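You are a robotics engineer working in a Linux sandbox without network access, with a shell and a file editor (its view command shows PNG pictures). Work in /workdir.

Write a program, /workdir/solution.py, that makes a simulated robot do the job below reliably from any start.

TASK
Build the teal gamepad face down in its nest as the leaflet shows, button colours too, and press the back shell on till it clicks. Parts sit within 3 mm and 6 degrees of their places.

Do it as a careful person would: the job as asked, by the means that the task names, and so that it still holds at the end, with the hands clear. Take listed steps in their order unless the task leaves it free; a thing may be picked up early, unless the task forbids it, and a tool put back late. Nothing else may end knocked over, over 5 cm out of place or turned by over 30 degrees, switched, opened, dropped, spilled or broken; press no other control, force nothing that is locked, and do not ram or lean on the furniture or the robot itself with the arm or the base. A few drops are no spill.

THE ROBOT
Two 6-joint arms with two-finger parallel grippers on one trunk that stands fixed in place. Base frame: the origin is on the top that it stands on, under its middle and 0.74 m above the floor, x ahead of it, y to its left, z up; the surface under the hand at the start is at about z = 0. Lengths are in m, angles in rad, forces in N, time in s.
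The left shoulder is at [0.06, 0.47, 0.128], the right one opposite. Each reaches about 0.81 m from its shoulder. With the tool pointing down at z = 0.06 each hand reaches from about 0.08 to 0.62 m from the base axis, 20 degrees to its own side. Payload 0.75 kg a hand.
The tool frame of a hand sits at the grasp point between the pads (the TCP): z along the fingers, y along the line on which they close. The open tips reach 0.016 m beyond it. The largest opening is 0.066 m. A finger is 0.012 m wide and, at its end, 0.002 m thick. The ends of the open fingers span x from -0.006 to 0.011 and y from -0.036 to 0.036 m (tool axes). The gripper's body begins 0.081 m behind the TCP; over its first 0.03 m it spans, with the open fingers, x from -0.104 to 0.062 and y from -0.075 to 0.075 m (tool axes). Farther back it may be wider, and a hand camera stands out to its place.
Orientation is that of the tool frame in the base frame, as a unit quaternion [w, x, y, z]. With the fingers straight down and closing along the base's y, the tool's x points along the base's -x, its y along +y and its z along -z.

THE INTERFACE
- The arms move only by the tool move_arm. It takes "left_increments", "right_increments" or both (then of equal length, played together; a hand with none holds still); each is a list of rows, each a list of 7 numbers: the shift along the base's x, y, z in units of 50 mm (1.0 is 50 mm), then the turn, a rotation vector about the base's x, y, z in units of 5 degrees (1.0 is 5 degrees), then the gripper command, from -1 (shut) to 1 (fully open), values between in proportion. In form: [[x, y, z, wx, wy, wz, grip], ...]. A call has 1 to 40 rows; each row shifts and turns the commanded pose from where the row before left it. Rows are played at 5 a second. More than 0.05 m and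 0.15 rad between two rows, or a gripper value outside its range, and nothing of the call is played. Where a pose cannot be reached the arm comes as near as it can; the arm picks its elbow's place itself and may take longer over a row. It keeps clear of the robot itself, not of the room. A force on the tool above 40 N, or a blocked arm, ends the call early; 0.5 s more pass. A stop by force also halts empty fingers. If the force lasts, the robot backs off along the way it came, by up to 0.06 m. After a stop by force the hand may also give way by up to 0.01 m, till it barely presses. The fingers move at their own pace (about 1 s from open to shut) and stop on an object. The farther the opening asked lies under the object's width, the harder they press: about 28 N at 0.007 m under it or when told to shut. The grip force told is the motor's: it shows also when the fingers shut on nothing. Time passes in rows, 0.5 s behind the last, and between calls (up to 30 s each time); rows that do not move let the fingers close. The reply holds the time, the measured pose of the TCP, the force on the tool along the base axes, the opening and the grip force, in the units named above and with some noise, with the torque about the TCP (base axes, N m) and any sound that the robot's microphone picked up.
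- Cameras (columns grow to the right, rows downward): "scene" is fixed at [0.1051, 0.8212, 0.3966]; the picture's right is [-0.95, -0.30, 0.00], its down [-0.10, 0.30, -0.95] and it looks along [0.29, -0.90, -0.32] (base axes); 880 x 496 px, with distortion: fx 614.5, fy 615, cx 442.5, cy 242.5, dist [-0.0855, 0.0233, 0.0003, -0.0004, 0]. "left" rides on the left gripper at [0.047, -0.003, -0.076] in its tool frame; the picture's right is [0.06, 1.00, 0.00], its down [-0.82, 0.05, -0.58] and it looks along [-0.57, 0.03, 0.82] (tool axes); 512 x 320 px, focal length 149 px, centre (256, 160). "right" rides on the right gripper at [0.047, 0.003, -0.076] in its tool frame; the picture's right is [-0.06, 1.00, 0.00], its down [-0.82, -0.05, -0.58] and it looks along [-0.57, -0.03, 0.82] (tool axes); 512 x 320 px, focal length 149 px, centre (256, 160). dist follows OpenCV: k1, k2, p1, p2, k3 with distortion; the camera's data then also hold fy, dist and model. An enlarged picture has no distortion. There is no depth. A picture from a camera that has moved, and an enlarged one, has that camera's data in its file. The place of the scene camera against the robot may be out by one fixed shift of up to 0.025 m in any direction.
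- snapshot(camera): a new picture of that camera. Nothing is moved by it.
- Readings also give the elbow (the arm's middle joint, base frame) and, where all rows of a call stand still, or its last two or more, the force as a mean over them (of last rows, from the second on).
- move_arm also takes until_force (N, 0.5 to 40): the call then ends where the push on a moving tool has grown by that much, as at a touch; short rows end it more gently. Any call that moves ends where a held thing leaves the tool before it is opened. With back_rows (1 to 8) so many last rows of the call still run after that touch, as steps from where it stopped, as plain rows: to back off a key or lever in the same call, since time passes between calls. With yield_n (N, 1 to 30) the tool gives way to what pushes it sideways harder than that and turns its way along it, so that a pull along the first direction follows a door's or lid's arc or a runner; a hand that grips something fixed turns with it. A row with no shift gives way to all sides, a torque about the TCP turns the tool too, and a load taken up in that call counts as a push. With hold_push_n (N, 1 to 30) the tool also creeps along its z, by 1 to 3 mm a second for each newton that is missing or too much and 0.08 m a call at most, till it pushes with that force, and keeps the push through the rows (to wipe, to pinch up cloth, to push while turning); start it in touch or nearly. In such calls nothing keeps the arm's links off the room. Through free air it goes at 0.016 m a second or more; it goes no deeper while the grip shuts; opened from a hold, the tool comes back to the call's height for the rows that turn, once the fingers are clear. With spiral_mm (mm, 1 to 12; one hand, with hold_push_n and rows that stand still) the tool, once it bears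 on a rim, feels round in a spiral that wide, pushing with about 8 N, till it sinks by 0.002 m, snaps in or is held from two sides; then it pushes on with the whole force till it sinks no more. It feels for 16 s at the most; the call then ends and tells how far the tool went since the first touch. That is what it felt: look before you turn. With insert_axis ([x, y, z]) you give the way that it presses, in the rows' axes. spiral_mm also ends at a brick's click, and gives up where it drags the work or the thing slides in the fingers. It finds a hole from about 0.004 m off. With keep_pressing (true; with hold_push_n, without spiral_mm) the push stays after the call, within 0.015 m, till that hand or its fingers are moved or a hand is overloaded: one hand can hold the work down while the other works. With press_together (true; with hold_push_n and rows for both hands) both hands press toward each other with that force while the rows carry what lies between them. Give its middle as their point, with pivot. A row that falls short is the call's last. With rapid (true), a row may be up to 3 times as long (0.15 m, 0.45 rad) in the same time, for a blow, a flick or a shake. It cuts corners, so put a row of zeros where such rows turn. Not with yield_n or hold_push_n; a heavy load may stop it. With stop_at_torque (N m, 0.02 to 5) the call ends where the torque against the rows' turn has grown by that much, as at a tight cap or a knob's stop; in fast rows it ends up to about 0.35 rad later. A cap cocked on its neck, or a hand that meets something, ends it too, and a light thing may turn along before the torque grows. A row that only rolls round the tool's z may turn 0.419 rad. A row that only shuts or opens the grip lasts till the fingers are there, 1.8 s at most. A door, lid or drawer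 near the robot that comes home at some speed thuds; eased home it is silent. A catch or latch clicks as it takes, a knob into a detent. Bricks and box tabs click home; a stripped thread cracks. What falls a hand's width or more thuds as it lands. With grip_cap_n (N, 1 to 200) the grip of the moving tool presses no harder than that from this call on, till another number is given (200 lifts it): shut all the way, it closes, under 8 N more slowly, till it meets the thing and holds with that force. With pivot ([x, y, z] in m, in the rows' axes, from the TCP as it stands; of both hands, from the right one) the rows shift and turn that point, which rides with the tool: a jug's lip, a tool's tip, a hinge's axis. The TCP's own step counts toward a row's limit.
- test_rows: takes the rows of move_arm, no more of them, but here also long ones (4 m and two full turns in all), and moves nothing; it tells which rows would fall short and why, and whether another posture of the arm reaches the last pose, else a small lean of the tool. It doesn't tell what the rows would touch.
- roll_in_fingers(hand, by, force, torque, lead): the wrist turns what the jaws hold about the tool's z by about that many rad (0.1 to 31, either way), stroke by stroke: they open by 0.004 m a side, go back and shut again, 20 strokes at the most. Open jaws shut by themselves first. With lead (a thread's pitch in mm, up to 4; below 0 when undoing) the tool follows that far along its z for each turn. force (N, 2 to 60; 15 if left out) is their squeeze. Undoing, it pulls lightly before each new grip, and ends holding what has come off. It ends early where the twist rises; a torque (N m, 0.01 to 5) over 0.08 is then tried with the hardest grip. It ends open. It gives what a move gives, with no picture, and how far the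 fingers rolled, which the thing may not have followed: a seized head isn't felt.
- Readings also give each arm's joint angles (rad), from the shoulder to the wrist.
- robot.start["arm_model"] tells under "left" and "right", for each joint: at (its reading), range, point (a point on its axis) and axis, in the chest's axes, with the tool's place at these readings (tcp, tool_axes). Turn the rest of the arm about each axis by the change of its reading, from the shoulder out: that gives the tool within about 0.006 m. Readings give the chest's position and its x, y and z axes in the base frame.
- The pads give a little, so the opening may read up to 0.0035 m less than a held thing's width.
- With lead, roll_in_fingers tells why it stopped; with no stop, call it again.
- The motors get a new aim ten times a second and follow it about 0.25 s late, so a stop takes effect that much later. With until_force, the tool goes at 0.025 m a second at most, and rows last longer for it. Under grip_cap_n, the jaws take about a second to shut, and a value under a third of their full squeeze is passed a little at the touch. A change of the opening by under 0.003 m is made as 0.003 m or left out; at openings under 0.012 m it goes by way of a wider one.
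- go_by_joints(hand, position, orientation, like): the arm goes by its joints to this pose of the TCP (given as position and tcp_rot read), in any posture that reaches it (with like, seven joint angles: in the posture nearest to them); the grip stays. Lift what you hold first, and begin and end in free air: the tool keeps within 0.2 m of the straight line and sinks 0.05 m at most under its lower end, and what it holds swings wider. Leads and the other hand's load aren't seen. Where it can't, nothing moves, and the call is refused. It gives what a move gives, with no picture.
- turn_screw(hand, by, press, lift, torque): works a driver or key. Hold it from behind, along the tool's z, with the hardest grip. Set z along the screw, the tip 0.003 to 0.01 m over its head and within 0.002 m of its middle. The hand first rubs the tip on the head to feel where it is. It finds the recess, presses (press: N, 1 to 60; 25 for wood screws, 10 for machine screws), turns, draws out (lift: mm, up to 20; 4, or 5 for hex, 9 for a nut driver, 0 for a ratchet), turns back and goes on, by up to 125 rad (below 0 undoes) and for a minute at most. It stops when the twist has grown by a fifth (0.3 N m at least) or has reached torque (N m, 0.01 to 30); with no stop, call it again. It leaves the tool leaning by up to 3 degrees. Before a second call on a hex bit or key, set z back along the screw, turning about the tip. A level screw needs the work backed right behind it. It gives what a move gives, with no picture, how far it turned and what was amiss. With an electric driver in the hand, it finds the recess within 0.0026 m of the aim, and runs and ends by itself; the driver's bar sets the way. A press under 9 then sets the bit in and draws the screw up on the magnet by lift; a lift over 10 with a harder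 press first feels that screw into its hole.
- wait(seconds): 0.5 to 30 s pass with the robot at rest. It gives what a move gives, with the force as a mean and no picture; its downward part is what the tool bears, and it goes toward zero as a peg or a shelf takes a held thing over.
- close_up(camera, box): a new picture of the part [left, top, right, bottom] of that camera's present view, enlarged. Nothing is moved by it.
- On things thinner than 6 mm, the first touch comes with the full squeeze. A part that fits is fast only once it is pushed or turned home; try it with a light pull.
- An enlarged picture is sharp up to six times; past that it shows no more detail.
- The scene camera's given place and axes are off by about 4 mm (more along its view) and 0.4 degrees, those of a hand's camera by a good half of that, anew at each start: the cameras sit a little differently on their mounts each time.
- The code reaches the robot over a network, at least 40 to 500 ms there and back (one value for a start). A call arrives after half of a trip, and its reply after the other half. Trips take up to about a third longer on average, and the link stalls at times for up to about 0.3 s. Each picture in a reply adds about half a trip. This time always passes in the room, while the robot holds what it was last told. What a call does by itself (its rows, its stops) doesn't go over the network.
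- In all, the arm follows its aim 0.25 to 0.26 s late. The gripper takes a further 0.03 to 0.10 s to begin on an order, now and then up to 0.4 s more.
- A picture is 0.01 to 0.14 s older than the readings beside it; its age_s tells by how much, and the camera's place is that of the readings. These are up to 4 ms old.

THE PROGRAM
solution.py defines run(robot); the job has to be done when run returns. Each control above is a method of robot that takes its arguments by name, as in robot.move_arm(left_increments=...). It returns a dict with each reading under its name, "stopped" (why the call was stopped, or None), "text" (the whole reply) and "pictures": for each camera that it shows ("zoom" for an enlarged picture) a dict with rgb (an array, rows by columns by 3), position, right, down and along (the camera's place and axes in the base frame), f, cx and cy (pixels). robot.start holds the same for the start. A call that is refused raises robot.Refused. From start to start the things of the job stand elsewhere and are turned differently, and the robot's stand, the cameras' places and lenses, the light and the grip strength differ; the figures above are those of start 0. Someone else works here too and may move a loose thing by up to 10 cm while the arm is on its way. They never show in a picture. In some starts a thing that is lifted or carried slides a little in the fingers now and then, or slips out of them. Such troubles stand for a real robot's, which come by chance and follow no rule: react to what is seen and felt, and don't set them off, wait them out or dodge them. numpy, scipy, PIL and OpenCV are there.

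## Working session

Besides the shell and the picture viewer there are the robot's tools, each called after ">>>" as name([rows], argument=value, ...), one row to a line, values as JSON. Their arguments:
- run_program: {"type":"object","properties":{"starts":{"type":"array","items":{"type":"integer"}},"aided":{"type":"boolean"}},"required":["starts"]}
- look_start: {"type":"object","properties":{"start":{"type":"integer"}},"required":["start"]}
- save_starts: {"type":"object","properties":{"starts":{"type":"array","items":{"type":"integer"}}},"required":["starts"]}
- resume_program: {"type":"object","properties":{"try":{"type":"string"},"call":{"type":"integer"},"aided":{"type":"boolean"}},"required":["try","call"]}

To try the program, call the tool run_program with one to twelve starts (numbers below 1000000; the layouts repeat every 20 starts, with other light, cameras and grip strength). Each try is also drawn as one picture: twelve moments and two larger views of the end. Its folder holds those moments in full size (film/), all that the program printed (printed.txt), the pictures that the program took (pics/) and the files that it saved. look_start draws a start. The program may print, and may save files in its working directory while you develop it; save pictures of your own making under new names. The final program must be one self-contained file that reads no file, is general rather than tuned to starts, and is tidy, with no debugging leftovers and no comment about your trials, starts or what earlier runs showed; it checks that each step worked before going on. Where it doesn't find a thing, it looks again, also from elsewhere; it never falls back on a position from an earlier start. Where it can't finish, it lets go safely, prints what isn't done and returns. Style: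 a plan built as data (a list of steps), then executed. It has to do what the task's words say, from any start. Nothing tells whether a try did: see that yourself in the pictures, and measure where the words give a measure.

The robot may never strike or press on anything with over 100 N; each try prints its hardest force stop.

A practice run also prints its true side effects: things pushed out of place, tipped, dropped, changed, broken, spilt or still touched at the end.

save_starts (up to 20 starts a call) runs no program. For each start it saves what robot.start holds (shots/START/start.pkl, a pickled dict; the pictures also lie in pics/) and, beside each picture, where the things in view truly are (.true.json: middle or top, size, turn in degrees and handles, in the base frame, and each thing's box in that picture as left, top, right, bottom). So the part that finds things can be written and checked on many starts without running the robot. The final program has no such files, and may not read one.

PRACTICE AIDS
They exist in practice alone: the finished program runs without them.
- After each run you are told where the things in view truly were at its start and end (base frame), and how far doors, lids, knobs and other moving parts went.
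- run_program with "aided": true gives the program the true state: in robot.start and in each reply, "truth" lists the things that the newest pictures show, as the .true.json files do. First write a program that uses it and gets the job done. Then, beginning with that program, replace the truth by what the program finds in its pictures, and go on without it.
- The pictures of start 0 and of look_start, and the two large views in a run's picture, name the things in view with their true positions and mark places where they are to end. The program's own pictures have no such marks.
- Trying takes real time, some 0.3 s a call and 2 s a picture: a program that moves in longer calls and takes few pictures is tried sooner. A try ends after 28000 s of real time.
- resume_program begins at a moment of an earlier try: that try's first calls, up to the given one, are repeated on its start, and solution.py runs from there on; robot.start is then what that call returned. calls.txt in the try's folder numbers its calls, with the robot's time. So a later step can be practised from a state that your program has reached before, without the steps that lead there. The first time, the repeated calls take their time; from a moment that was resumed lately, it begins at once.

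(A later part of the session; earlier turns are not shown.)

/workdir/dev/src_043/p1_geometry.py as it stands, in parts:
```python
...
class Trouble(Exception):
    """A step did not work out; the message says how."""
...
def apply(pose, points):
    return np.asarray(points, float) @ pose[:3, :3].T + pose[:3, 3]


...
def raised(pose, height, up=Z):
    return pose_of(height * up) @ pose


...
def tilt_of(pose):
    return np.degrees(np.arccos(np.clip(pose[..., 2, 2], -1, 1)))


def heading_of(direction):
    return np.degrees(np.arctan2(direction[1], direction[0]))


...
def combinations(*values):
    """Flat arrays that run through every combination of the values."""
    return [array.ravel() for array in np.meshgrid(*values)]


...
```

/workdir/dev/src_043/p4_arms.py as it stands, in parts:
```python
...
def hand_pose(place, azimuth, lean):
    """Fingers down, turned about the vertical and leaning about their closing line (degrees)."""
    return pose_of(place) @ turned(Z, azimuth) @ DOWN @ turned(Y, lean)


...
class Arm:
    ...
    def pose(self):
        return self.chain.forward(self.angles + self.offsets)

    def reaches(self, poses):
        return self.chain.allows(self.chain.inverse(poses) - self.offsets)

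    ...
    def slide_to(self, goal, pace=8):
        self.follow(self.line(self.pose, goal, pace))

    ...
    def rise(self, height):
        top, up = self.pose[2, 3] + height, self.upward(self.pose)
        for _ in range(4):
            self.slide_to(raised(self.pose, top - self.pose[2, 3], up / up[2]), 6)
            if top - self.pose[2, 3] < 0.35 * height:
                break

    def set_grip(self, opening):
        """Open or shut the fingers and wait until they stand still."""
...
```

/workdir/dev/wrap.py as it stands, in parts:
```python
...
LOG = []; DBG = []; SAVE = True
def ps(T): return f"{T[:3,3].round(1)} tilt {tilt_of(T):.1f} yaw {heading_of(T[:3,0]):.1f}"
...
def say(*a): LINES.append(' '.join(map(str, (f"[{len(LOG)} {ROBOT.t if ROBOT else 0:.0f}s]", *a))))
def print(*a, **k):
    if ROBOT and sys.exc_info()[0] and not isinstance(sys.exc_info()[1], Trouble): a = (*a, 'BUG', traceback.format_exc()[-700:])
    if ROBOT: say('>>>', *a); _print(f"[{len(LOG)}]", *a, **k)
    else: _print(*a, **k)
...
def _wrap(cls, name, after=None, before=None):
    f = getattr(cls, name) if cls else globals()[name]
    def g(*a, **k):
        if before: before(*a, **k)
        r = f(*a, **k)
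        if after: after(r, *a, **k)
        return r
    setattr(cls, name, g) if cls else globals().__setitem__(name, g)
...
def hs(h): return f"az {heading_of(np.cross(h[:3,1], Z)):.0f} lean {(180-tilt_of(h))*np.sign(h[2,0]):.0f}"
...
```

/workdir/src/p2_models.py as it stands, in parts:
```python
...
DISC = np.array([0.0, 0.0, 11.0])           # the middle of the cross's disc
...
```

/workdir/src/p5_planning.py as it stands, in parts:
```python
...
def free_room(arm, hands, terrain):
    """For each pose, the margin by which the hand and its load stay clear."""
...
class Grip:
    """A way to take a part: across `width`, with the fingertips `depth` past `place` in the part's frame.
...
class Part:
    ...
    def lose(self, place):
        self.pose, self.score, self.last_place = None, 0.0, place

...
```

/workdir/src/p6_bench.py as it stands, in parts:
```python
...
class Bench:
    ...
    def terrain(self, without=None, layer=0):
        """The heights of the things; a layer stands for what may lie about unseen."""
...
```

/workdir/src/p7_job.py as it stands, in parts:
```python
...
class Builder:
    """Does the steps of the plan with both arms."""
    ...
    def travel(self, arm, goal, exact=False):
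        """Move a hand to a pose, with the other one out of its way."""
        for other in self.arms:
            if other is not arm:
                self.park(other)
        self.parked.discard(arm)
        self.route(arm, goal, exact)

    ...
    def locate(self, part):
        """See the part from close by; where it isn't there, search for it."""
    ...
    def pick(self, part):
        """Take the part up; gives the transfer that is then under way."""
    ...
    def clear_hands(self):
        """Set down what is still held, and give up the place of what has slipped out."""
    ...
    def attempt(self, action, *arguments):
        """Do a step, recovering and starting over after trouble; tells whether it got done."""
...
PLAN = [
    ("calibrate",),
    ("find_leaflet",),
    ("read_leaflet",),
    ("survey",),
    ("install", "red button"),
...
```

```bash
cd /workdir; cat src/p5_planning.py
```

```text
# ----------------------------------------------------------------------------- planning

@lru_cache(None)
def hand_points(opening):
    """Points on the fingers, and on the underside of the rest of the hand."""
    backs = (0, 1, 2, 3.5, 5, 7, 9, 12, 15, 19, 24, 30, 37, 45)
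    rings = np.concatenate([finger_points(opening, side, backs) for side in (1, -1)])
    fingers = [rings + share * (np.roll(rings, 1, 1) - rings) for share in np.arange(6) / 6]
    across = np.linspace(-1, 1, 11) * (opening / 2 + 28)
    body = [grid(np.linspace(-23, 24, 5), across, -50), grid(np.linspace(-29, 30, 6), across, -62),
            grid(np.linspace(-30, 30, 6), np.linspace(-78, 78, 14), -94),
            grid(np.linspace(-122, -35, 8), np.linspace(-45, 45, 8), -110),
            grid(np.linspace(30, 60, 4), np.linspace(-16, 16, 4), -86),
            np.c_[circle(55, corners=12), np.full(12, -200)]]
    return np.reshape(fingers, (-1, 3)), np.vstack(body)


class Terrain:
    """The height of everything on the bench, on a 1 mm grid, also widened by each margin."""
    CORNER, SHAPE, WIDEST_MARGIN = np.array([-80, -620]), (880, 1240), 12

    def __init__(self, things, layer=0):
        heights = np.full(self.SHAPE, layer, np.float32)
        for solids, pose in things:
            back = inv(pose)
            for solid in solids:
                cells = self.cells(apply(pose, solid.points))
                rows, columns = np.mgrid[tuple(map(slice, cells.min(0), cells.max(0) + 1))]
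                above = np.stack([rows + self.CORNER[0], columns + self.CORNER[1], 0 * rows + 1000], -1)
                enter, leave = solid.span(apply(back, above), -back[:3, 2])
                heights[rows, columns] = np.maximum(heights[rows, columns], np.where(enter < leave, 1000 - enter, 0))
        self.maps = [heights]
        for margin in range(self.WIDEST_MARGIN):
            shape = cv2.MORPH_CROSS if margin % 2 else cv2.MORPH_RECT
            self.maps.append(cv2.dilate(self.maps[-1], cv2.getStructuringElement(shape, (3, 3))))

    def cells(self, points):
        return np.clip(np.round(points[..., :2] - self.CORNER), 0, np.array(self.SHAPE) - 1).astype(int)

    def height(self, points, margin=0):
        cells = self.cells(points)
        return self.maps[margin][cells[..., 0], cells[..., 1]]

    def room(self, poses, points, headroom):
        """For each pose, the margin by which its points clear everything; -1 if they don't."""
        placed = points @ poses[..., :3, :3].swapaxes(-1, -2) + poses[..., None, :3, 3]
        cells = self.cells(placed)
        flat = cells[..., 0] * self.SHAPE[1] + cells[..., 1]
        return sum((placed[..., 2] > heights.take(flat) + min(margin, headroom) * 0.5).all(-1)
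                   for margin, heights in enumerate(self.maps)) - 1

    def clearance(self, hands, opening):
        fingers, body = hand_points(round(opening))
        return np.minimum(self.room(hands, fingers, 1), 2 * self.room(hands, body, 12) - 12)


def free_room(arm, hands, terrain):
    """For each pose, the margin by which the hand and its load stay clear."""
    opening = max(arm.grip, arm.opening)
    points = [hand_points(round(opening))[0], hand_points(round(arm.opening))[0]]
    if arm.load:
        points.append(apply(arm.load.held, arm.load.part.model.surface))
    return np.minimum(terrain.clearance(hands, opening), terrain.room(hands, np.vstack(points), 12))


def choose_route(arm, goal, terrain):
    """Poses between which straight ways take the hand up, across and down to the goal.

    Where the trunk is in the way, the crossing is made farther ahead.
    """
    start, options = arm.pose, []
    for ahead, height in product((0, 70), (0, 55, 65, 80, 100, 130, 165, 200)):
        first, last = (raised(end, max(0, height - end[2, 3])) for end in (start, goal))
        tops = arm.within_reach(pose_of(np.outer((0, ahead, ahead, 0), X)) @ [first, first, last, last])
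        crossing = np.concatenate([arm.line(*ends, 6) for ends in zip(tops, tops[1:])])
        rooms = free_room(arm, raised(crossing, -SAG), terrain)
        options.append((rooms, tops))
        if rooms.min() >= 10:
            break
    rooms, tops = max(options, key=lambda option: option[0].min() + option[0].mean() / 20)
    if rooms.min() < min(2, rooms[0], rooms[-1]):
        raise Trouble(f"no free way for the {arm.side} hand")
    stops = [start]
    for stop in (*tops, goal):
        if norm(gap(stop, stops[-1]) * [1, 1, 1, 99, 99, 99]) > 1:
            stops.append(stop)
    return stops


def choose_viewpoint(arm, point, distance, slant, bearing, terrain):
    """A pose from which the camera sees the point from this far, and its cost.

    The line of sight should be `slant` degrees off the vertical and, if given, run along `bearing`.
    """
    azimuth, lean, aside = combinations(np.arange(-180, 180, 15), np.arange(-50, 31, 5), (6, 13, 20))
    hands = hand_pose((0, 0, 0), azimuth, lean)
    sights = -(hands @ turned(Y, -aside))[:, :3, 2]
    hands[:, :3, 3] = point + distance * sights - hands[:, :3, :3] @ arm.mount[:3, 3]
    angles = arm.chain.inverse(hands) - arm.offsets
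    if bearing is None:
        astray = abs(aside - lean - slant)
    else:
        astray = np.degrees(np.arccos(np.clip(sights @ (turned(Z, bearing) @ turned(Y, -slant))[:3, 2], -1, 1)))
    cost = astray / 12 + abs(aside - 13) / 20 + abs(lean) / 60
    cost += (abs(angles - arm.angles) * [1, 1, 0.5, 0.4, 0.4, 0.4]).sum(1)
    line = point + sights[:, None] * np.arange(16, 90, 4)[:, None]
    cost += 3 * (line[..., 2] < terrain.height(line, 4)).any(1)
    usable = np.flatnonzero(arm.chain.allows(angles) & (hands[:, 2, 3] > 52))
    usable = usable[terrain.clearance(hands[usable], WIDEST) >= 10]
    if not len(usable):
        return None, np.inf
    best = usable[cost[usable].argmin()]
    return hands[best], cost[best]


def fit_arms(arms, sightings, shell):
    """Find each arm's joint offsets from views of the front shell; gives the shell's pose.

    A sighting is an arm, its read joint angles and the shell's pose as its camera saw it.
    """
    floor = pose_of(FLOOR * Z)
    spreads = np.r_[0.25, 0.25, 0.5, np.radians([0.25, 0.25, 0.1])]
    expected = np.r_[300, 300, 0.2, np.tile([0.02] * 6 + [0.004] * 3, len(arms))]

    def unpack(values):
        own = values[3:].reshape(-1, 9)
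        return (moved(shell, np.r_[values[:2], 0, 0, 0, values[2]]),
                {arm: (mine[:6], pose_of(turn=mine[6:]) @ arm.mount) for arm, mine in zip(arms, own)})

    def misses(values):
        place, settings = unpack(values)
        seen = [arm.chain.forward(angles + settings[arm][0]) @ settings[arm][1] @ pose
                for arm, angles, pose in sightings]
        return np.concatenate([gap(pose @ floor, place @ floor) / spreads for pose in seen] + [values / expected])

    place, settings = unpack(least_squares(misses, 0 * expected, x_scale=expected, loss="soft_l1", f_scale=3).x)
    for arm in arms:
        arm.offsets, arm.mount = settings[arm]
    return place


@dataclass
class Grip:
    """A way to take a part: across `width`, with the fingertips `depth` past `place` in the part's frame.

    Without a depth, the leading corner of the fingertips comes level with `place`.
    """
    width: float
    place: tuple
    leans: tuple                # against the part's own axis: from, at best, to
    azimuths: tuple = None      # None for a round part
    depth: float = None
    handicap: float = 0.0
    roll: float = 0.0           # 90 takes the part by its top and its underside


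@dataclass(eq=False)
class Part:
    name: str
    model: Model
    grips: list
    rests: list                 # (handicap, turns) in which it may be found lying
    ways: int                   # in how many ways round it fits its seat
    entry: float                # how far above its seat it first meets the shell
    release: float = 0.0        # how far above its seat it is let go
    seat: np.ndarray = None     # in the front shell's frame
    stand: np.ndarray = None    # where it can be set down, if it doesn't stand on a flat top
    on_edge: np.ndarray = None  # how it is stood half way, when it has to be turned over
    lifted: Model = None        # its looks in the hand, if they differ
    captive: bool = False       # drawn out of its seat again, it would take the shell along
    covering: bool = False      # in its seat it hides earlier parts
    pose: np.ndarray = None     # None while it isn't known, or in a hand
    score: float = 0.0          # how well it was seen there
    last_place: np.ndarray = None
    seated: bool = False
    doubted: bool = False       # something has fallen or jammed since it was seen in its seat
    fallen: bool = False        # it may lie anyhow and on anything
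    stopovers: int = 0          # how often it has been set down to be taken anew

    def lose(self, place):
        self.pose, self.score, self.last_place = None, 0.0, place

    def nearby_seat(self, shell, pose):
        """The part's seat, if in this pose the part is some way in it."""
        seat = shell @ self.seat if self.captive else spun_like(shell @ self.seat, pose)
        offset = gap(pose, seat)
        inside = norm(offset[:2]) < 9 and offset[2] < self.entry + 3 + 7 * self.captive and norm(offset[3:]) < 0.45
        return seat if inside else None

    def seats(self, shell):
        return shell @ self.seat @ turned(Z, np.arange(self.ways) * 360 / self.ways)


def lying(tilt, headings=(0,), spins=(0,)):
    return np.array([turned(Z, heading) @ turned(Y, tilt) @ turned(Z, spin) for heading in headings for spin in spins])


@lru_cache(None)
def every_turn(ways, symmetric):
    """All turns, about 18 degrees apart, of a thing that fits so many ways round, or is alike after any half turn."""
    spins = range(0, (180 if symmetric else 360) // ways, 18)
    return np.concatenate([lying(tilt, np.arange(0, 360, 18 / max(0.05, np.sin(np.radians(tilt)))), spins)
                           for tilt in range(0, 91 if symmetric else 181, 18)])


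def gamepad_parts():
    """The loose parts by name, in the order of the plan; the buttons get their seats from the leaflet."""
    def every(step, end=360):
        return range(0, end, step)

    def across(widths, place, leans):
        return [Grip(width, place, leans, azimuths) for width, azimuths in zip(widths, ((90, 270), (0, 180)))]

    button_grips = [Grip(14, (0, 0, 11), (-120, -5, 120), depth=2.5), Grip(14, (0, 0, 10), (-20, 0, 20), handicap=4),
                    Grip(11, (0, 0, 4), (120, 180, 240), depth=2)]
    button_rests = [(0, lying(0)), (0.03, lying(79, every(15))), (0.05, lying(180))]
    parts = [Part(f"{colour} button", button_model(colour), button_grips, button_rests, 24, STEM_LENGTH, 5)
             for colour in BUTTON_COLOURS]
    cross_grips = [Grip(30, DISC, (-45, -15, -15), depth=2.5), Grip(30, (0, 0, 10), (-20, -15, -10), handicap=4),
                   Grip(25.5, (0, 0, 7), (115, 180, 245), (0, 90, 180, 270)),
                   Grip(30, (0, 0, 12.5), (115, 180, 245), handicap=3)]
    parts.append(Part("cross", cross_model(False), cross_grips, [(0, lying(0))], 4, STEM_LENGTH, 3.5,
                      pose_of((*CROSS_HOLE, FLOOR - STEM_LENGTH)), lifted=cross_model(True)))
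    pad, pad_grips = pad_model(), [Grip(35, (0, 0, 0.3), (-35, 5, 35)), Grip(35, (0, 0, 2.7), (125, 180, 235))]
    parts += [Part(f"{side} pad", pad, pad_grips, [(0, lying(0))], 24, 4.5, 0.5, pose_of((*centre, FLOOR + 4)))
              for side, centre in (("left", CLUSTER), ("right", CROSS_HOLE))]
    motor, motor_grips = motor_model(), [Grip(22, (0, 0, 12), (-120, 5, 120), depth=2.5)]
    motor_rests = [(0, lying(0, every(15)))] + [(0.03, lying(90, [heading], every(45))) for heading in every(30)]
    parts += [Part(f"{side} motor", motor, motor_grips, motor_rests, 1, 6, 0.5, pose_of((*cup, FLOOR)))
              for side, cup in zip(("left", "right"), CUPS)]
    board_grips = across((34.8, 54.8), (-4.5, 0, 2.3), (-60, 0, 60))
    board_grips.append(Grip(57, (-11, 0, -23), (100, 180, 260), (0, 180), depth=3))
    board_rests = [(abs(tilt) / 4000, lying(tilt, every(8))) for tilt in (0, 43, 55, -66, -80)]
    parts.append(Part("main board", main_board_model(), board_grips, board_rests, 1, 7.5, 0, pose_of((-6, 0, PCB_SEAT)),
                      stand=pose_of((80, -185, STAND_TOP)), on_edge=turned(Y, -85), captive=True, covering=True))
    battery_grips = across((30, 50), (0, 0, 4.6), (-180, 0, 175))
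    battery_grips.append(Grip(9, (0, 0, 4.5), (-180, 0, 175), (0, 180), depth=0, roll=90))
    parts.append(Part("battery", battery_model(), battery_grips, [(0, lying(0, every(6, 180)))], 1, 4, 0,
                      pose_of((-10.5, 0, PCB_SEAT + PCB_THICK))))
    parts.append(Part("back shell", back_shell_model(), across((58.3,), (-5, 0, 1.5), (-40, 0, 40)),
                      [(0, lying(0, every(6)))], 1, TAB_TOP - LID_SEAT, 0, pose_of(LID_SEAT * Z), covering=True))
    return {part.name: part for part in parts}


def level(pose):
    """The pose on the bench's top that has the same place and heading."""
    return pose_of(pose[:3, 3] * (X + Y)) @ turned(Z, heading_of(pose[:3, 0]))


def resting(model, poses, places):
    """The poses, shifted so that the model's middle is over each place and its lowest point level with it."""
    poses = np.array(np.broadcast_arrays(poses, pose_of(places))[0])
    turns = poses[..., :3, :3]
    poses[..., :3, 3] = places - (turns @ model.middle) * (X + Y)
    poses[..., 2, 3] -= (turns[..., 2, :] @ model.points.T).min(-1)
    return poses


@dataclass
class Hold:
    """A planned grasp of a part by an arm."""
    arm: Arm
    grasp: np.ndarray           # the hand in the part's frame
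    width: float
    opening: float              # of the fingers, while they come down around the part
    cost: float = 0.0


@dataclass
class Transfer:
    """One carry of a part, to its seat or to a stopover on the bench."""
    part: Part
    hold: Hold = None
    target: np.ndarray = None   # where the part is let go
    cost: float = np.inf
    final: bool = False
    held: np.ndarray = None     # the part in the hand's frame, as last measured


def clears_bench(hands):
    """Whether the gripper's body stays off a flat top; it bulges more on the side away from its camera."""
    return (hands[..., 2, 2] < -0.54) & (hands[..., 2, 0] < 0.65)


def strain(arm, hands):
    """How awkward poses of the hand are for the arm; infinite where it cannot work."""
    angles = arm.chain.inverse(hands) - arm.offsets
    lean, stretch = 180 - tilt_of(hands), np.maximum(0, 0.95 - angles[..., 2])
    cost = (lean / 32) ** 2 + 20 * hands[..., 2, 1] ** 2 + 5 * stretch + abs(angles[..., 5]) / 4
    return np.where(arm.chain.allows(angles) & arm.reaches(raised(hands, 30)), cost, np.inf)


def tightness(clearance):
    return np.where(clearance < 0, np.inf, 5 / (1 + np.maximum(clearance, 0)) ** 1.3)


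def grasps_of(grip, pose, step=1):
    """The hand's poses in the frame of a part that lies in this pose, and their costs."""
    least, best, most = grip.leans
    azimuths = grip.azimuths or heading_of(pose[2, :3]) * (tilt_of(pose) > 20) + np.arange(0, 360, 15 * step)
    azimuth, lean = combinations(azimuths, np.arange(least, most + 1, 5 * step))
    grasps = pose_of(grip.place) @ turned(X, grip.roll) @ hand_pose((0, 0, 0), azimuth, lean)
    if grip.depth is None:
        corner = 4.6 * grasps[:, :3, 0] * np.sign(grasps[:, 2:3, 0] * grasps[:, 2:3, 2])
        slanting = np.clip(4 * abs(grasps[:, 2:3, 0]) - 1.7, 0, 1)      # then that corner alone holds the part
        grasps[:, :3, 3] -= corner * (Z + slanting * (X + Y))
    else:
        grasps = grasps @ pose_of(grip.depth * Z)
    return grasps, grip.handicap + np.minimum(((lean - best) / 28) ** 2, 4)


def holds_on(part, arm, terrain):
    """The ways in which this arm can take the part where it lies."""
    holds = []
    for grip in part.grips:
        grasps, costs = grasps_of(grip, part.pose)
        costs = np.where(clears_bench(part.pose @ grasps), costs + strain(arm, part.pose @ grasps), np.inf)
        grasps, costs = grasps[costs < 20], costs[costs < 20]
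        if len(grasps):
            openings = np.minimum(grip.width + np.array([12, 8, 5]), WIDEST)
            extra = np.array([tightness(terrain.clearance(part.pose @ grasps, opening)) + 0.5 * k
                              for k, opening in enumerate(openings)])
            holds += [Hold(arm, grasp, grip.width, openings[k], cost)
                      for cost, grasp, k in zip(costs + extra.min(0), grasps, extra.argmin(0)) if cost < np.inf]
    return holds


def best_transfer(part, holds, targets_for, terrain):
    """The cheapest pair of a hold and a target; `targets_for` gives a grasp's targets and their costs."""
    best = Transfer(part)
    for hold in sorted(holds, key=lambda hold: hold.cost):
        targets, costs = targets_for(hold.grasp)
        if hold.cost + np.min(costs, initial=np.inf) >= best.cost:
            continue
        hands = targets @ hold.grasp
        costs = hold.cost + costs + strain(hold.arm, hands)
        order = [k for k in np.argsort(costs)[:30] if costs[k] < best.cost]
        if order:
            costs = costs[order] + tightness(terrain.clearance(hands[order], min(hold.width + 5, WIDEST)))
            if costs.min() < best.cost:
                best = Transfer(part, hold, targets[order[costs.argmin()]], costs.min())
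    return best


def seating_cost(part, grasp):
    """A part is set in less surely by a hand that leans far, or whose camera can't see how a small part leans."""
    blind = np.clip(grasp[..., 2, 0] * 12, 0, 3) * (part.model.radius < 20)
    return np.where(clears_bench(grasp), (np.maximum(0, 180 - tilt_of(grasp) - 20) / 8) ** 2 + blind, np.inf)


def onward_costs(part, arms, starts, seats, terrain):
    """What it would cost to take the part from each start to its seat, or else to stand it up elsewhere."""
    costs = np.full(len(starts), np.inf)
    for arm, grip in product(arms, part.grips if len(starts) else []):
        grasps, own = grasps_of(grip, starts[0], 1 if grip.azimuths else 2)
        goal = part.on_edge if part.on_edge is not None and tilt_of(starts[0]) > 110 else np.eye(4)
        usable = clears_bench(goal @ grasps) & clears_bench(starts[0] @ grasps)
        grasps, own = grasps[usable], own[usable]
        if len(grasps):
            hands = seats[::max(1, len(seats) // 12), None] @ grasps
            at_seat = np.minimum(strain(arm, hands) + seating_cost(part, grasps), 12)
            at_seat[at_seat < 12] += tightness(terrain.clearance(hands[at_seat < 12], min(grip.width + 5, WIDEST)))
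            own = own + np.minimum(at_seat.min(0), 12)
            good = np.argsort(own)[:48]
            totals = strain(arm, starts[:, None] @ grasps[good]) + own[good]
            clearance = terrain.clearance(starts @ grasps[good[totals.argmin(1)]], min(grip.width + 8, WIDEST))
            costs = np.minimum(costs, totals.min(1) + tightness(clearance))
    return costs


def righted(model, grasp):
    """The most upright poses, over a top at z = 0, in which a hand can let go of a part; and their costs.

    From there the part tips the rest of the way by itself. It may be held a little high, so that the hand can lean far.
    """
    leans, rolls = combinations(np.arange(-70, 51, 5), (0, -25, 25))
    poses = resting(model, turned(X, rolls) @ hand_pose((0, 0, 0), 0, leans) @ inv(grasp), np.zeros(3))
    hands = poses @ grasp
    lifts = np.maximum(0, 9 - hands[:, 2, 3] - (hands[:, 2, :3] @ hand_points(WIDEST)[1].T).min(1))
    costs = np.maximum(tilt_of(poses) / 8, tilt_of(poses) - 63) + lifts / 4 + abs(rolls) / 10 + 50 * (lifts > 22)
    return [(poses[k], lifts[k], costs[k]) for k in np.argsort(costs)[:3]]


def stopovers(part, arms, bench, terrain):
    """For best_transfer: the ways to set a part down where either arm can take it anew."""
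    places = grid(range(150, 460, 15), range(-300, 301, 15))
    far = np.max([np.linalg.norm(places - arm.chain.shoulder, axis=1) for arm in arms], axis=0)
    places = places[np.argsort(far + 3 * np.maximum(0, 200 - places[:, 0]))]

    def fitting(pose, step, among):
        """For each place and heading: the part resting there like this, and whether it has a flat top to itself."""
        poses = resting(part.model, turned(Z, np.arange(0, 360, step)) @ pose, np.zeros(3))
        outlines = (part.model.footing @ poses[:, :3, :3].swapaxes(1, 2) + poses[:, None, :3, 3]) + among[:, None, None]
        grounds = terrain.height(outlines).min(-1)
        free = (terrain.height(outlines, 12).max(-1) < grounds + 0.5) & (grounds < BOARD_TOP + 1)
        return pose_of(among[:, None] + grounds[..., None] * Z) @ poses, free

    def spread(pose, step, among=places):
        poses, free = fitting(pose, step, among)
        chosen = np.flatnonzero(free.any(1))[:42:3]
        return poses[chosen][free[chosen]]

    roomy = places[fitting(bench.shell, 15, places)[1].any(1)][:42]
    groups = [(spread(bench.shell, 15) if part.stand is None else bench.shell @ part.stand @ turned(Z, [0, 180]), 0)]
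    tilt = 0 if part.pose is None else tilt_of(part.pose)
    if tilt > 30:
        groups.append((spread(part.pose, 30), 12))
    if tilt > 110 and part.on_edge is not None:
        groups.append((spread(part.on_edge, 15), 0))
    seats = raised(part.seats(bench.shell), part.release)
    targets = np.concatenate([group for group, _ in groups])
    costs = np.concatenate([onward_costs(part, arms, group, seats, terrain) + extra for group, extra in groups])

    def targets_for(grasp):
        """Besides those, any part can be let go as nearly upright as the hand can hold it."""
        options = [(targets, np.where(clears_bench(targets @ grasp), costs, np.inf))]
        for pose, lift, cost in righted(part.model, grasp):
            anywhere = raised(spread(pose, 30, roomy), lift)
            options.append((anywhere, np.full(len(anywhere), 41 + cost)))
        return map(np.concatenate, zip(*options))

    return targets_for


def plan_transfer(part, holds, arms, bench):
    """The part's next carry: straight to its seat, unless a stopover is much cheaper."""
    terrain, reluctance = bench.terrain(without=part), 2.5 + 4 * part.stopovers
    seats = raised(part.seats(bench.shell), part.release)
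    caught = part.captive and part.nearby_seat(bench.shell, part.pose) is not None
    must_wait = part.covering and not caught and any(other.doubted for other in bench.parts.values())
    best = best_transfer(part, [] if must_wait else holds, lambda grasp: (seats, seating_cost(part, grasp)), terrain)
    best.final = True
    if best.cost > reluctance + 2 + 30 * caught:
        relay = best_transfer(part, holds, stopovers(part, arms, bench, terrain), terrain)
        best = relay if relay.cost + reluctance < best.cost else best
    if best.hold is None:
        raise Trouble(f"neither hand can take the {part.name} on from where it is")
    return best


def plan_set_down(load, arms, bench):
    """Where to let go of a part as it is held now, from as little height as can be."""
    terrain = bench.terrain()
    hold = replace(load.hold, grasp=inv(load.held))
    targets, costs = stopovers(load.part, arms, bench, terrain)(hold.grasp)
    for drop in (0, 3, 8, 20):
        relay = best_transfer(load.part, [hold], lambda grasp: (raised(targets, drop), costs), terrain)
        if relay.hold is not None:
            return relay.target
    pose = hold.arm.pose @ load.held        # with no free place in reach, it is lowered where it is
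    points = apply(pose, load.part.model.surface)
    return raised(pose, (terrain.height(points) - points[:, 2]).max())
```

```bash
cd /workdir; cat src/p4_arms.py; diff dev/src_043/p2_models.py src/p2_models.py; diff dev/src_043/p3_vision.py src/p3_vision.py
```

```text
# --------------------------------------------------------------------------------- arms

JOINTS = [0, 1, 3, 4, 5, 6]         # the arm's six among the seven that are read
TIP = pose_of((4, 0, 15))           # the hand's frame in the tool's
DOWN = turned(Y, 180)
WIDEST = 66.0
LEAST_ELBOW = 0.52                  # rad; a straighter arm is hard to steer
MOST_WAIST = 1.29                   # rad; farther round, the arm would meet the robot's body
MOST_OUTBOARD = 45.0                # mm by which the elbow may stand out beside its shoulder, where a wall may be
FRICTION = np.array([2.4, 19, 6.5, 1.5, 3, 1.5]) / 1000     # rad by which a moving joint trails its aim
DROOP = np.array([0, 20, 8, 0, -2, 0]) / 1000               # rad by which a joint left to itself sags
SAG = 10.0                          # mm by which the hand may pass under its path in a quick move
TOUCH, FIRM_TOUCH, HARDEST_PRESS = 7.5, 10.5, 33.0          # N, as read


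def hand_pose(place, azimuth, lean):
    """Fingers down, turned about the vertical and leaning about their closing line (degrees)."""
    return pose_of(place) @ turned(Z, azimuth) @ DOWN @ turned(Y, lean)


class Chain:
    """Kinematics of a six-joint arm whose last three axes meet; takes stacks as well."""

    def __init__(self, model, chest):
        self.at, self.limits = (np.array(model[key])[JOINTS] for key in ("at", "range"))
        self.points = np.array(model["point"])[JOINTS] * 1000 + chest
        self.axes = unit(np.array(model["axis"])[JOINTS])
        self.rest = pose_from_axes(model["tool_axes"], np.array(model["tcp"]) * 1000 + chest) @ TIP
        self.shoulder = self.points[1]

    def turn(self, joint, by):
        return pose_of(turn=np.asarray(by)[..., None] * self.axes[joint])[..., :3, :3]

    def forward(self, angles):
        pose = self.rest
        for k in reversed(range(6)):
            spin = pose_of(self.points[k], (angles[..., k] - self.at[k])[..., None] * self.axes[k])
            pose = spin @ pose_of(-self.points[k]) @ pose
        return pose

    def inverse(self, pose):
        """Joint angles with the elbow up; a pose out of reach gets a straight elbow."""
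        axes, motion = self.axes, pose @ inv(self.rest)
        elbow, wrist = self.points[[2, 4]]
        upper, fore = elbow - self.shoulder, wrist - elbow
        target = motion[..., :3, :3] @ wrist + motion[..., :3, 3] - self.shoulder

        def hinge(joint, first, second, cosine):
            now = angle_about(axes[joint], first, second)
            return np.sign(now) * np.arccos(np.clip(cosine, -1, 1)) - now

        waist = angle_about(axes[0], upper + fore, target)
        cosine = ((target ** 2).sum(-1) - upper @ upper - fore @ fore) / (2 * norm(upper) * norm(fore))
        bend = hinge(2, upper, fore, cosine)
        in_plane = (self.turn(0, -waist) @ target[..., None])[..., 0]
        lift = angle_about(axes[1], upper + self.turn(2, bend) @ fore, in_plane)
        rest = self.turn(2, -bend) @ self.turn(1, -lift) @ self.turn(0, -waist) @ motion[..., :3, :3]
        pitch = hinge(4, axes[3], axes[5], rest @ axes[5] @ axes[3])
        roll = angle_about(axes[3], self.turn(4, pitch) @ axes[5], rest @ axes[5])
        spin = angle_about(axes[5], axes[4], self.turn(4, -pitch) @ self.turn(3, -roll) @ rest @ axes[4])
        angles = np.stack([waist, lift, bend, roll, pitch, spin], -1) + self.at
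        return (angles + np.pi) % (2 * np.pi) - np.pi

    def outboard(self, angles):
        """How far the elbow stands out beside the shoulder."""
        upper = self.turn(1, angles[..., 1] - self.at[1]) @ (self.points[2] - self.shoulder)
        return (self.turn(0, angles[..., 0] - self.at[0])[..., 1, :] * upper).sum(-1) * np.sign(self.shoulder[1])

    def allows(self, angles):
        inside = ((angles > self.limits[:, 0] + 0.1) & (angles < self.limits[:, 1] - 0.1)).all(-1)
        inside &= (angles[..., 0] < MOST_WAIST) & (angles[..., 2] > LEAST_ELBOW) & (angles[..., 4] > 0.35)
        return inside & (self.outboard(angles) < MOST_OUTBOARD)


def camera_pose(picture):
    return pose_from_axes([picture[key] for key in ("right", "down", "along")], np.array(picture["position"]) * 1000)


class Arm:
    """One arm with its gripper and camera. Poses are true poses of the hand's frame."""

    def __init__(self, robot, side):
        self.robot, self.side = robot, side
        start = robot.start
        self.chain = Chain(start["arm_model"][side], np.array(start["chest position"]) * 1000)
        self.sign = np.sign(self.chain.shoulder[1])
        self.offsets = np.zeros(6)                  # true joint angles less the read ones
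        self.way = np.zeros(6)                      # the sense in which each joint moved last
        self.grip = WIDEST
        self.load = None                            # the transfer that is under way
        self.clicked = False                        # whether a click has been heard
        self.read(start)
        self.aim = self.angles - DROOP
        self.picture = start["pictures"][side]
        self.told_mounts = [inv(self.chain.forward(self.angles)) @ camera_pose(self.picture)]
        self.mount = self.told_mounts[0]
        self.balance = np.ones(3)

    def read(self, reply):
        self.reply = reply
        tool = self.chain.forward(np.array(reply[f"{self.side}_joint angles"])[JOINTS]) @ inv(TIP)
        tool[:3, 3] = np.array(reply[f"{self.side}_position"]) * 1000
        self.angles = self.solve(tool @ TIP)
        self.opening = reply[f"{self.side}_gripper_width"] * 1000
        self.push = reply[f"{self.side}_wrist_force"][2]
        self.clicked |= any(sound in str(reply.get("heard")) for sound in ("snap", "click"))

    def solve(self, poses):
        """Joint angles for the poses, with the rounding in the arm's model taken out."""
        first = self.chain.inverse(poses)
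        return 2 * first - self.chain.inverse(self.chain.forward(first))

    @property
    def pose(self):
        return self.chain.forward(self.angles + self.offsets)

    def reaches(self, poses):
        return self.chain.allows(self.chain.inverse(poses) - self.offsets)

    def within_reach(self, poses):
        """The poses, each shifted as far as the elbow and the waist need."""
        poses = np.array(poses)
        for _ in range(60):
            angles = self.chain.inverse(poses) - self.offsets
            far, behind = angles[..., 2:3] < LEAST_ELBOW - 0.04, angles[..., :1] > MOST_WAIST + 0.02
            cramped = self.chain.outboard(angles)[..., None] > MOST_OUTBOARD + 5
            if not (far | behind | cramped).any():
                break
            inward = unit((self.chain.shoulder - poses[..., :3, 3]) * (X + Y))
            poses[..., :3, 3] += 3 * (far * inward + (behind | cramped) * X)
        return poses

    def play(self, aims, rests=1):
        """Send the motors' aims through these joint angles, and stay at the last for some rows."""
        tools = self.chain.forward(np.array([self.aim, *aims])) @ inv(TIP)
        grip = float(np.clip(2 * self.grip / WIDEST - 1, -1, 1))
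        rows = []
        for before, after in zip(tools, tools[1:]):
            step = gap(after, before)
            count = int(max(norm(step[:3]) / 48, norm(step[3:]) / 0.145)) + 1
            rows += [(np.r_[step[:3] / 50, np.degrees(step[3:]) / 5] / count).tolist() + [grip]] * count
        rows += [[0.0] * 6 + [grip]] * rests
        for first in range(0, len(rows), 40):
            self.read(self.robot.move_arm(**{f"{self.side}_increments": rows[first:first + 40]}))
            if self.reply["stopped"]:
                self.aim, self.way = self.angles - DROOP, np.zeros(6)
                raise Trouble(f"the {self.side} arm was {self.reply['stopped'].split(';')[0]}")
        self.aim = aims[-1] if len(aims) else self.aim

    def follow(self, path):
        """Move through the poses, leading each joint by its friction."""
        aims, aim, last = [], self.aim, self.angles
        for angles in self.solve(np.array(path)) - self.offsets:
            step = np.where(abs(angles - last) > 0.0004, angles - last, 0)
            way = np.where(step != 0, np.sign(step), self.way)
            slack = FRICTION * (way - self.way)
            if not aims and abs(slack).max() > 0.015:
                aims += [aim + slack / 2, aim + slack]
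            aim, last, self.way = aim + step + slack, last + step, way
            aims.append(aim)
        self.play(aims)

    def line(self, start, goal, pace):
        """Poses on a straight way, about `pace` apart; the wrist turns within its limits."""
        ends = self.chain.inverse(np.array([start, goal]))
        turn = max(abs(ends[1] - ends[0])[3:].max(), norm(gap(goal, start)[3:]))
        count = int(max(norm(goal[:3, 3] - start[:3, 3]), 280 * turn) / pace) + 1
        share = np.linspace(0, 1, count + 1)[1:, None]
        poses = self.chain.forward(ends[0] + share * (ends[1] - ends[0]))
        poses[:, :3, 3] = start[:3, 3] + share * (goal[:3, 3] - start[:3, 3])
        return self.within_reach(poses)

    def slide_to(self, goal, pace=8):
        self.follow(self.line(self.pose, goal, pace))

    def upward(self, hand):
        """The way up: straight with a load, else along the faces of the fingers, which then brush nothing."""
        return Z if self.load else unit(Z - hand[:3, 1] * hand[2, 1])

    def descend(self, goal, entry=0.0):
        """Sink onto a pose, or until something bears the hand; gives the height that is left.

        Down to `entry` above the pose the steps get ever shorter, and each makes up for the last
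        one's error; below, the hand goes straight down and lets itself be guided. The joints keep
        their sense of motion throughout, so their friction does little harm.
        """
        lead, lag, level, up = self.aim - self.angles, 0, entry + 1.5 * (entry > 0), self.upward(goal)
        height = gap(self.pose, goal)[:3] @ up
        for _ in range(30):
            error = gap(self.pose, raised(goal, height, up))
            aside = max(norm(error[:3]), np.degrees(norm(error[3:])) / 2)
            if height < 0.7 or lag > (4 if self.push > TOUCH else 14) or self.push > FIRM_TOUCH:
                break
            free = height - level
            if free > 0.7:
                wanted = level + (0 if free < 2.6 else min(free - 1.5, (0.75 if aside > 2.5 else 0.45) * free))
                self.slide_to(raised(moved(goal, 0.35 * error * (aside < 1)), wanted, up), 5)
            elif aside > 0.9 and height > entry and self.push < TOUCH:
                wanted = height - 0.8
                self.slide_to(raised(goal, wanted, up), 5)
            else:
                wanted = height - np.clip(height + 0.3, 1.5, 3)
                self.slide_to(raised(self.pose, wanted - height, up), 5)
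            before, height = height, gap(self.pose, goal)[:3] @ up
            if before - height > 0.5 * (before - wanted) and self.push < TOUCH:
                lead, lag = self.aim - self.angles, 0
            else:
                lag += height - wanted
        if lag > 2 or self.push > TOUCH:
            self.play([self.angles + lead])
        return height

    def press(self):
        """From a touch, press straight down ever harder until it clicks, and ease off again."""
        start, lead = self.pose, self.aim - self.angles
        for _ in range(25):
            home = self.clicked
            if self.push > HARDEST_PRESS or gap(start, self.pose)[2] > 10:
                break
            self.slide_to(raised(self.pose, -4 if self.push < 25 else -2.5), 5)
            if home:
                break
        self.play(np.linspace(self.aim, self.angles + lead, 7)[1:])

    def rise(self, height):
        top, up = self.pose[2, 3] + height, self.upward(self.pose)
        for _ in range(4):
            self.slide_to(raised(self.pose, top - self.pose[2, 3], up / up[2]), 6)
            if top - self.pose[2, 3] < 0.35 * height:
                break

        """Open or shut the fingers and wait until they stand still."""
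        self.grip = opening
        for _ in range(4):
            before = self.opening
            self.play([], rests=2)
            if abs(self.opening - before) < 0.5 or abs(self.opening - opening) < 0.7:
                break

    def holds(self, width):
        return -4.5 < self.opening - width < 2.5

    def preview(self, hand, picture=None):
        """The view from a pose of the hand; without a picture it tells only what would show where."""
        fingers = [(fingers_model(round(self.opening)).solids, hand)]
        return View(picture or self.picture, hand @ self.mount, self.balance, fingers)

    def look(self, points):
        """A new view, enlarged around the points."""
        whole = self.preview(self.pose)
        pixels = np.clip(whole.project(points), 0, whole.size)
        low, high = pixels.min(0), pixels.max(0)
        half = np.clip(((high - low) / whole.size).max(), 1 / 6, 1) * whole.size / 2
        middle = np.clip((low + high) / 2, half, whole.size - half)
        box = np.r_[middle - half, middle + half].tolist()
        picture = self.robot.close_up(camera=self.side, box=box)["pictures"]["zoom"]
        self.told_mounts.append(inv(self.chain.forward(self.angles)) @ camera_pose(picture))
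        told = np.median(self.told_mounts, 0)
        self.angles = self.solve(camera_pose(picture) @ inv(pose_from_axes(told[:3, :3].T, told[:3, 3])))
        return self.preview(self.pose, picture)
36a37
> DISC = np.array([0.0, 0.0, 11.0])           # the middle of the cross's disc
112c113
<     """A disc on four arms; the arms stand out from their shadow only once it is lifted."""
---
>     """A disc on four arms, whose ends show from below; their sides stand out from the shadow only once it is lifted."""
115a117
>     ends = edges_of(plus_sign(12.5, 4), [(0, 0)], LIGHT, ridges=[0], signed=False, outlines=False)
117c119
<              nub[nub["at"][:, 2] < 16]]
---
>              nub[nub["at"][:, 2] < 16], turned_over(ends)]
317a318,329
> def either_way_up(model, fit, view):
>     """The cross's fit, or its fit upside down if that finds clearly more edges: the disc looks alike both ways."""
>     over = pose_of(apply(fit.pose, DISC) + DISC) @ turned(X, 180)
>     poses = np.concatenate([pose @ turned(Z, np.arange(0, 90, 15))
>                             for pose in (over, *leaning(model, over, 14), *leaning(model, over, 28))])
>     grain = view.grain(max(1.0, 0.35 * view.scale_at(over[:3, 3])))
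>     rivals = [refine(model, pose, view, FINE[1:], belief(pose, (4, 4, 6), 8))
>               for pose in snap(model, poses, view, grain, 4)[:8]]
>     best = max(rivals, key=lambda rival: rival.found, default=fit)
>     return replace(best, score=fit.score) if best.found > 1.08 * fit.found else fit
> 
> 
```

```bash
cd /workdir; cat > dev/x_flip.py <<'EOF'

# ===== flip the cross on purpose, then install it =====
def experiment(robot):
    b = Builder(robot); B = b.bench
    Builder.inspect = lambda self, before: None
    rng = np.random.default_rng(int(abs(robot.start['left_position'][0]*1e4)+abs(robot.start['right_position'][1]*1e4)))
    for step in PLAN[:4]:
        if not b.attempt(*step): return
    part = B.parts['cross']; grips, lifted = part.grips, part.lifted
    for n in range(3):
        say('===== flip', n)
        try:
            part.seated = False; part.stopovers = 0; b.unproven = []; b.setbacks = 0
            b.locate(part)
            part.grips = [Grip(30, DISC, (25, 35, 40), depth=2.5)]; part.lifted = None
            try: load = b.pick(part)
            finally: part.grips, part.lifted = grips, lifted
            arm = load.hold.arm; arm.rise(40)
            where = [(0, -20), (-110, -30), (-20, -135), (10, 10), (60, -120), (-10, -45)][int(rng.integers(6))]
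            spot = apply(B.shell, (*(where+rng.uniform(-12, 12, 2)), 0))
            az, lean, z = combinations(np.arange(-180, 180, 10), np.arange(-125, -84, 5), (70, 80, 90, 105, 120, 135))
            hands = np.array([hand_pose(spot+h*Z, a, l) for a, l, h in zip(az, lean, z)])
            ok = arm.reaches(hands) & arm.reaches(raised(hands, 25))
            hands = hands[ok]
            hands = hands[free_room(arm, raised(hands, -8), B.terrain(layer=45)) >= 8]
            tilts = tilt_of(hands @ load.held)
            if not len(hands): raise Trouble('no flip pose')
            k = np.argmax(np.minimum(tilts, 150) - 0.4*hands[:, 2, 3] + rng.uniform(0, 8, len(hands)))
            hand = hands[k]; say('flip at', ps(hand), hs(hand), 'cross tilt', tilts[k].round())
            b.travel(arm, raised(hand_pose(hand[:3, 3], heading_of(np.cross(hand[:3, 1], Z)), -30), 25))
            arm.slide_to(raised(hand, 25), 20); arm.slide_to(hand, 10)
            arm.set_grip(55); arm.load = None
            part.lose(arm.pose[:3, 3]); part.fallen = True
            arm.rise(30); arm.slide_to(raised(hand_pose(hand[:3, 3], heading_of(np.cross(hand[:3, 1], Z)), -30), 45), 20)
        except Trouble as t:
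            print('T', t)
            try: b.clear_hands()
            except Trouble as t: print('T2', t); return
        ok = b.attempt('install', 'cross')
        print('RESULT', n, ok, 'stopovers', part.stopovers)
        if not ok: break
    b.attempt('stand_clear')
def _truth(v, self, *a, **k):
    t = [x for x in LOG[-1][2].get('truth') or [] if 'cross' in str(x.get('name', ''))]
    if t: say('      TRUE', {k: v for k, v in t[0].items() if k not in ('name', 'box', 'boxes')})
_wrap(Arm, 'look', _truth)
EOF
python3 - <<'EOF'
import json,glob
f=sorted(glob.glob('/workdir/shots/*/pics/*.true.json')+glob.glob('/workdir/shots/*/*.true.json'))[0]
print(f); d=json.load(open(f)); print(type(d)); print(json.dumps(d)[:1500])
EOF
grep -n "def combinations" -A6 src/p1_geometry.py; dev/build.sh dev/x_flip.py
```

```text
/workdir/shots/0/pics/000_left.true.json
<class 'dict'>
{"time_s": 0.0, "things": [{"name": "red pad button", "centre": [0.391, -0.117, 0.013], "size": [0.014, 0.014, 0.013], "yaw": 118.0, "tilt": 0, "foot_top_z": [0.006, 0.019], "box": [105, 102, 117, 110]}, {"name": "yellow pad button", "centre": [0.496, 0.031, 0.007], "size": [0.014, 0.014, 0.013], "yaw": 95.0, "tilt": 0, "foot_top_z": [0.0, 0.013]}, {"name": "blue pad button", "centre": [0.426, 0.038, 0.013], "size": [0.014, 0.014, 0.013], "yaw": 29.0, "tilt": 0, "foot_top_z": [0.006, 0.019]}, {"name": "green pad button", "centre": [0.447, -0.016, 0.013], "size": [0.014, 0.014, 0.013], "yaw": 86.0, "tilt": 0, "foot_top_z": [0.006, 0.019]}, {"name": "direction cross", "centre": [0.234, 0.289, 0.014], "size": [0.03, 0.03, 0.017], "yaw": 38.0, "tilt": 0, "foot_top_z": [0.006, 0.023], "box": [327, 6, 349, 32]}, {"name": "contact pad", "centre": [0.305, 0.24, 0.016], "size": [0.035, 0.033, 0.004], "yaw": -90.0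, "tilt": 0, "foot_top_z": [0.014, 0.018], "box": [287, 58, 307, 80]}, {"name": "contact pad", "centre": [0.305, 0.3, 0.016], "size": [0.035, 0.033, 0.004], "yaw": -90.0, "tilt": 0, "foot_top_z": [0.014, 0.018], "box": [318, 61, 338, 82]}, {"name": "main board", "centre": [0.474, -0.123, 0.015], "size": [0.12, 0.048, 0.031], "yaw": -69.0, "tilt": 49, "foot_top_z": [-0.017, 0.047]}, {"name": "flat battery", "centre": [0.345, -0.165, 0.011], "size": [0.05, 0.03, 0.009], "yaw": -90.0, "tilt": 0, "foot_top_z": [0.006, 0.015], "box": [46, 66, 92, 88]}, {"name": "upright rumble moto
107:def combinations(*values):
108-    """Flat arrays that run through every combination of the values."""
109-    return [array.ravel() for array in np.meshgrid(*values)]
110-
111-
112-def circle(radius, centre=(0, 0), corners=40):
113-    angle = np.arange(corners) * 2 * np.pi / corners
```

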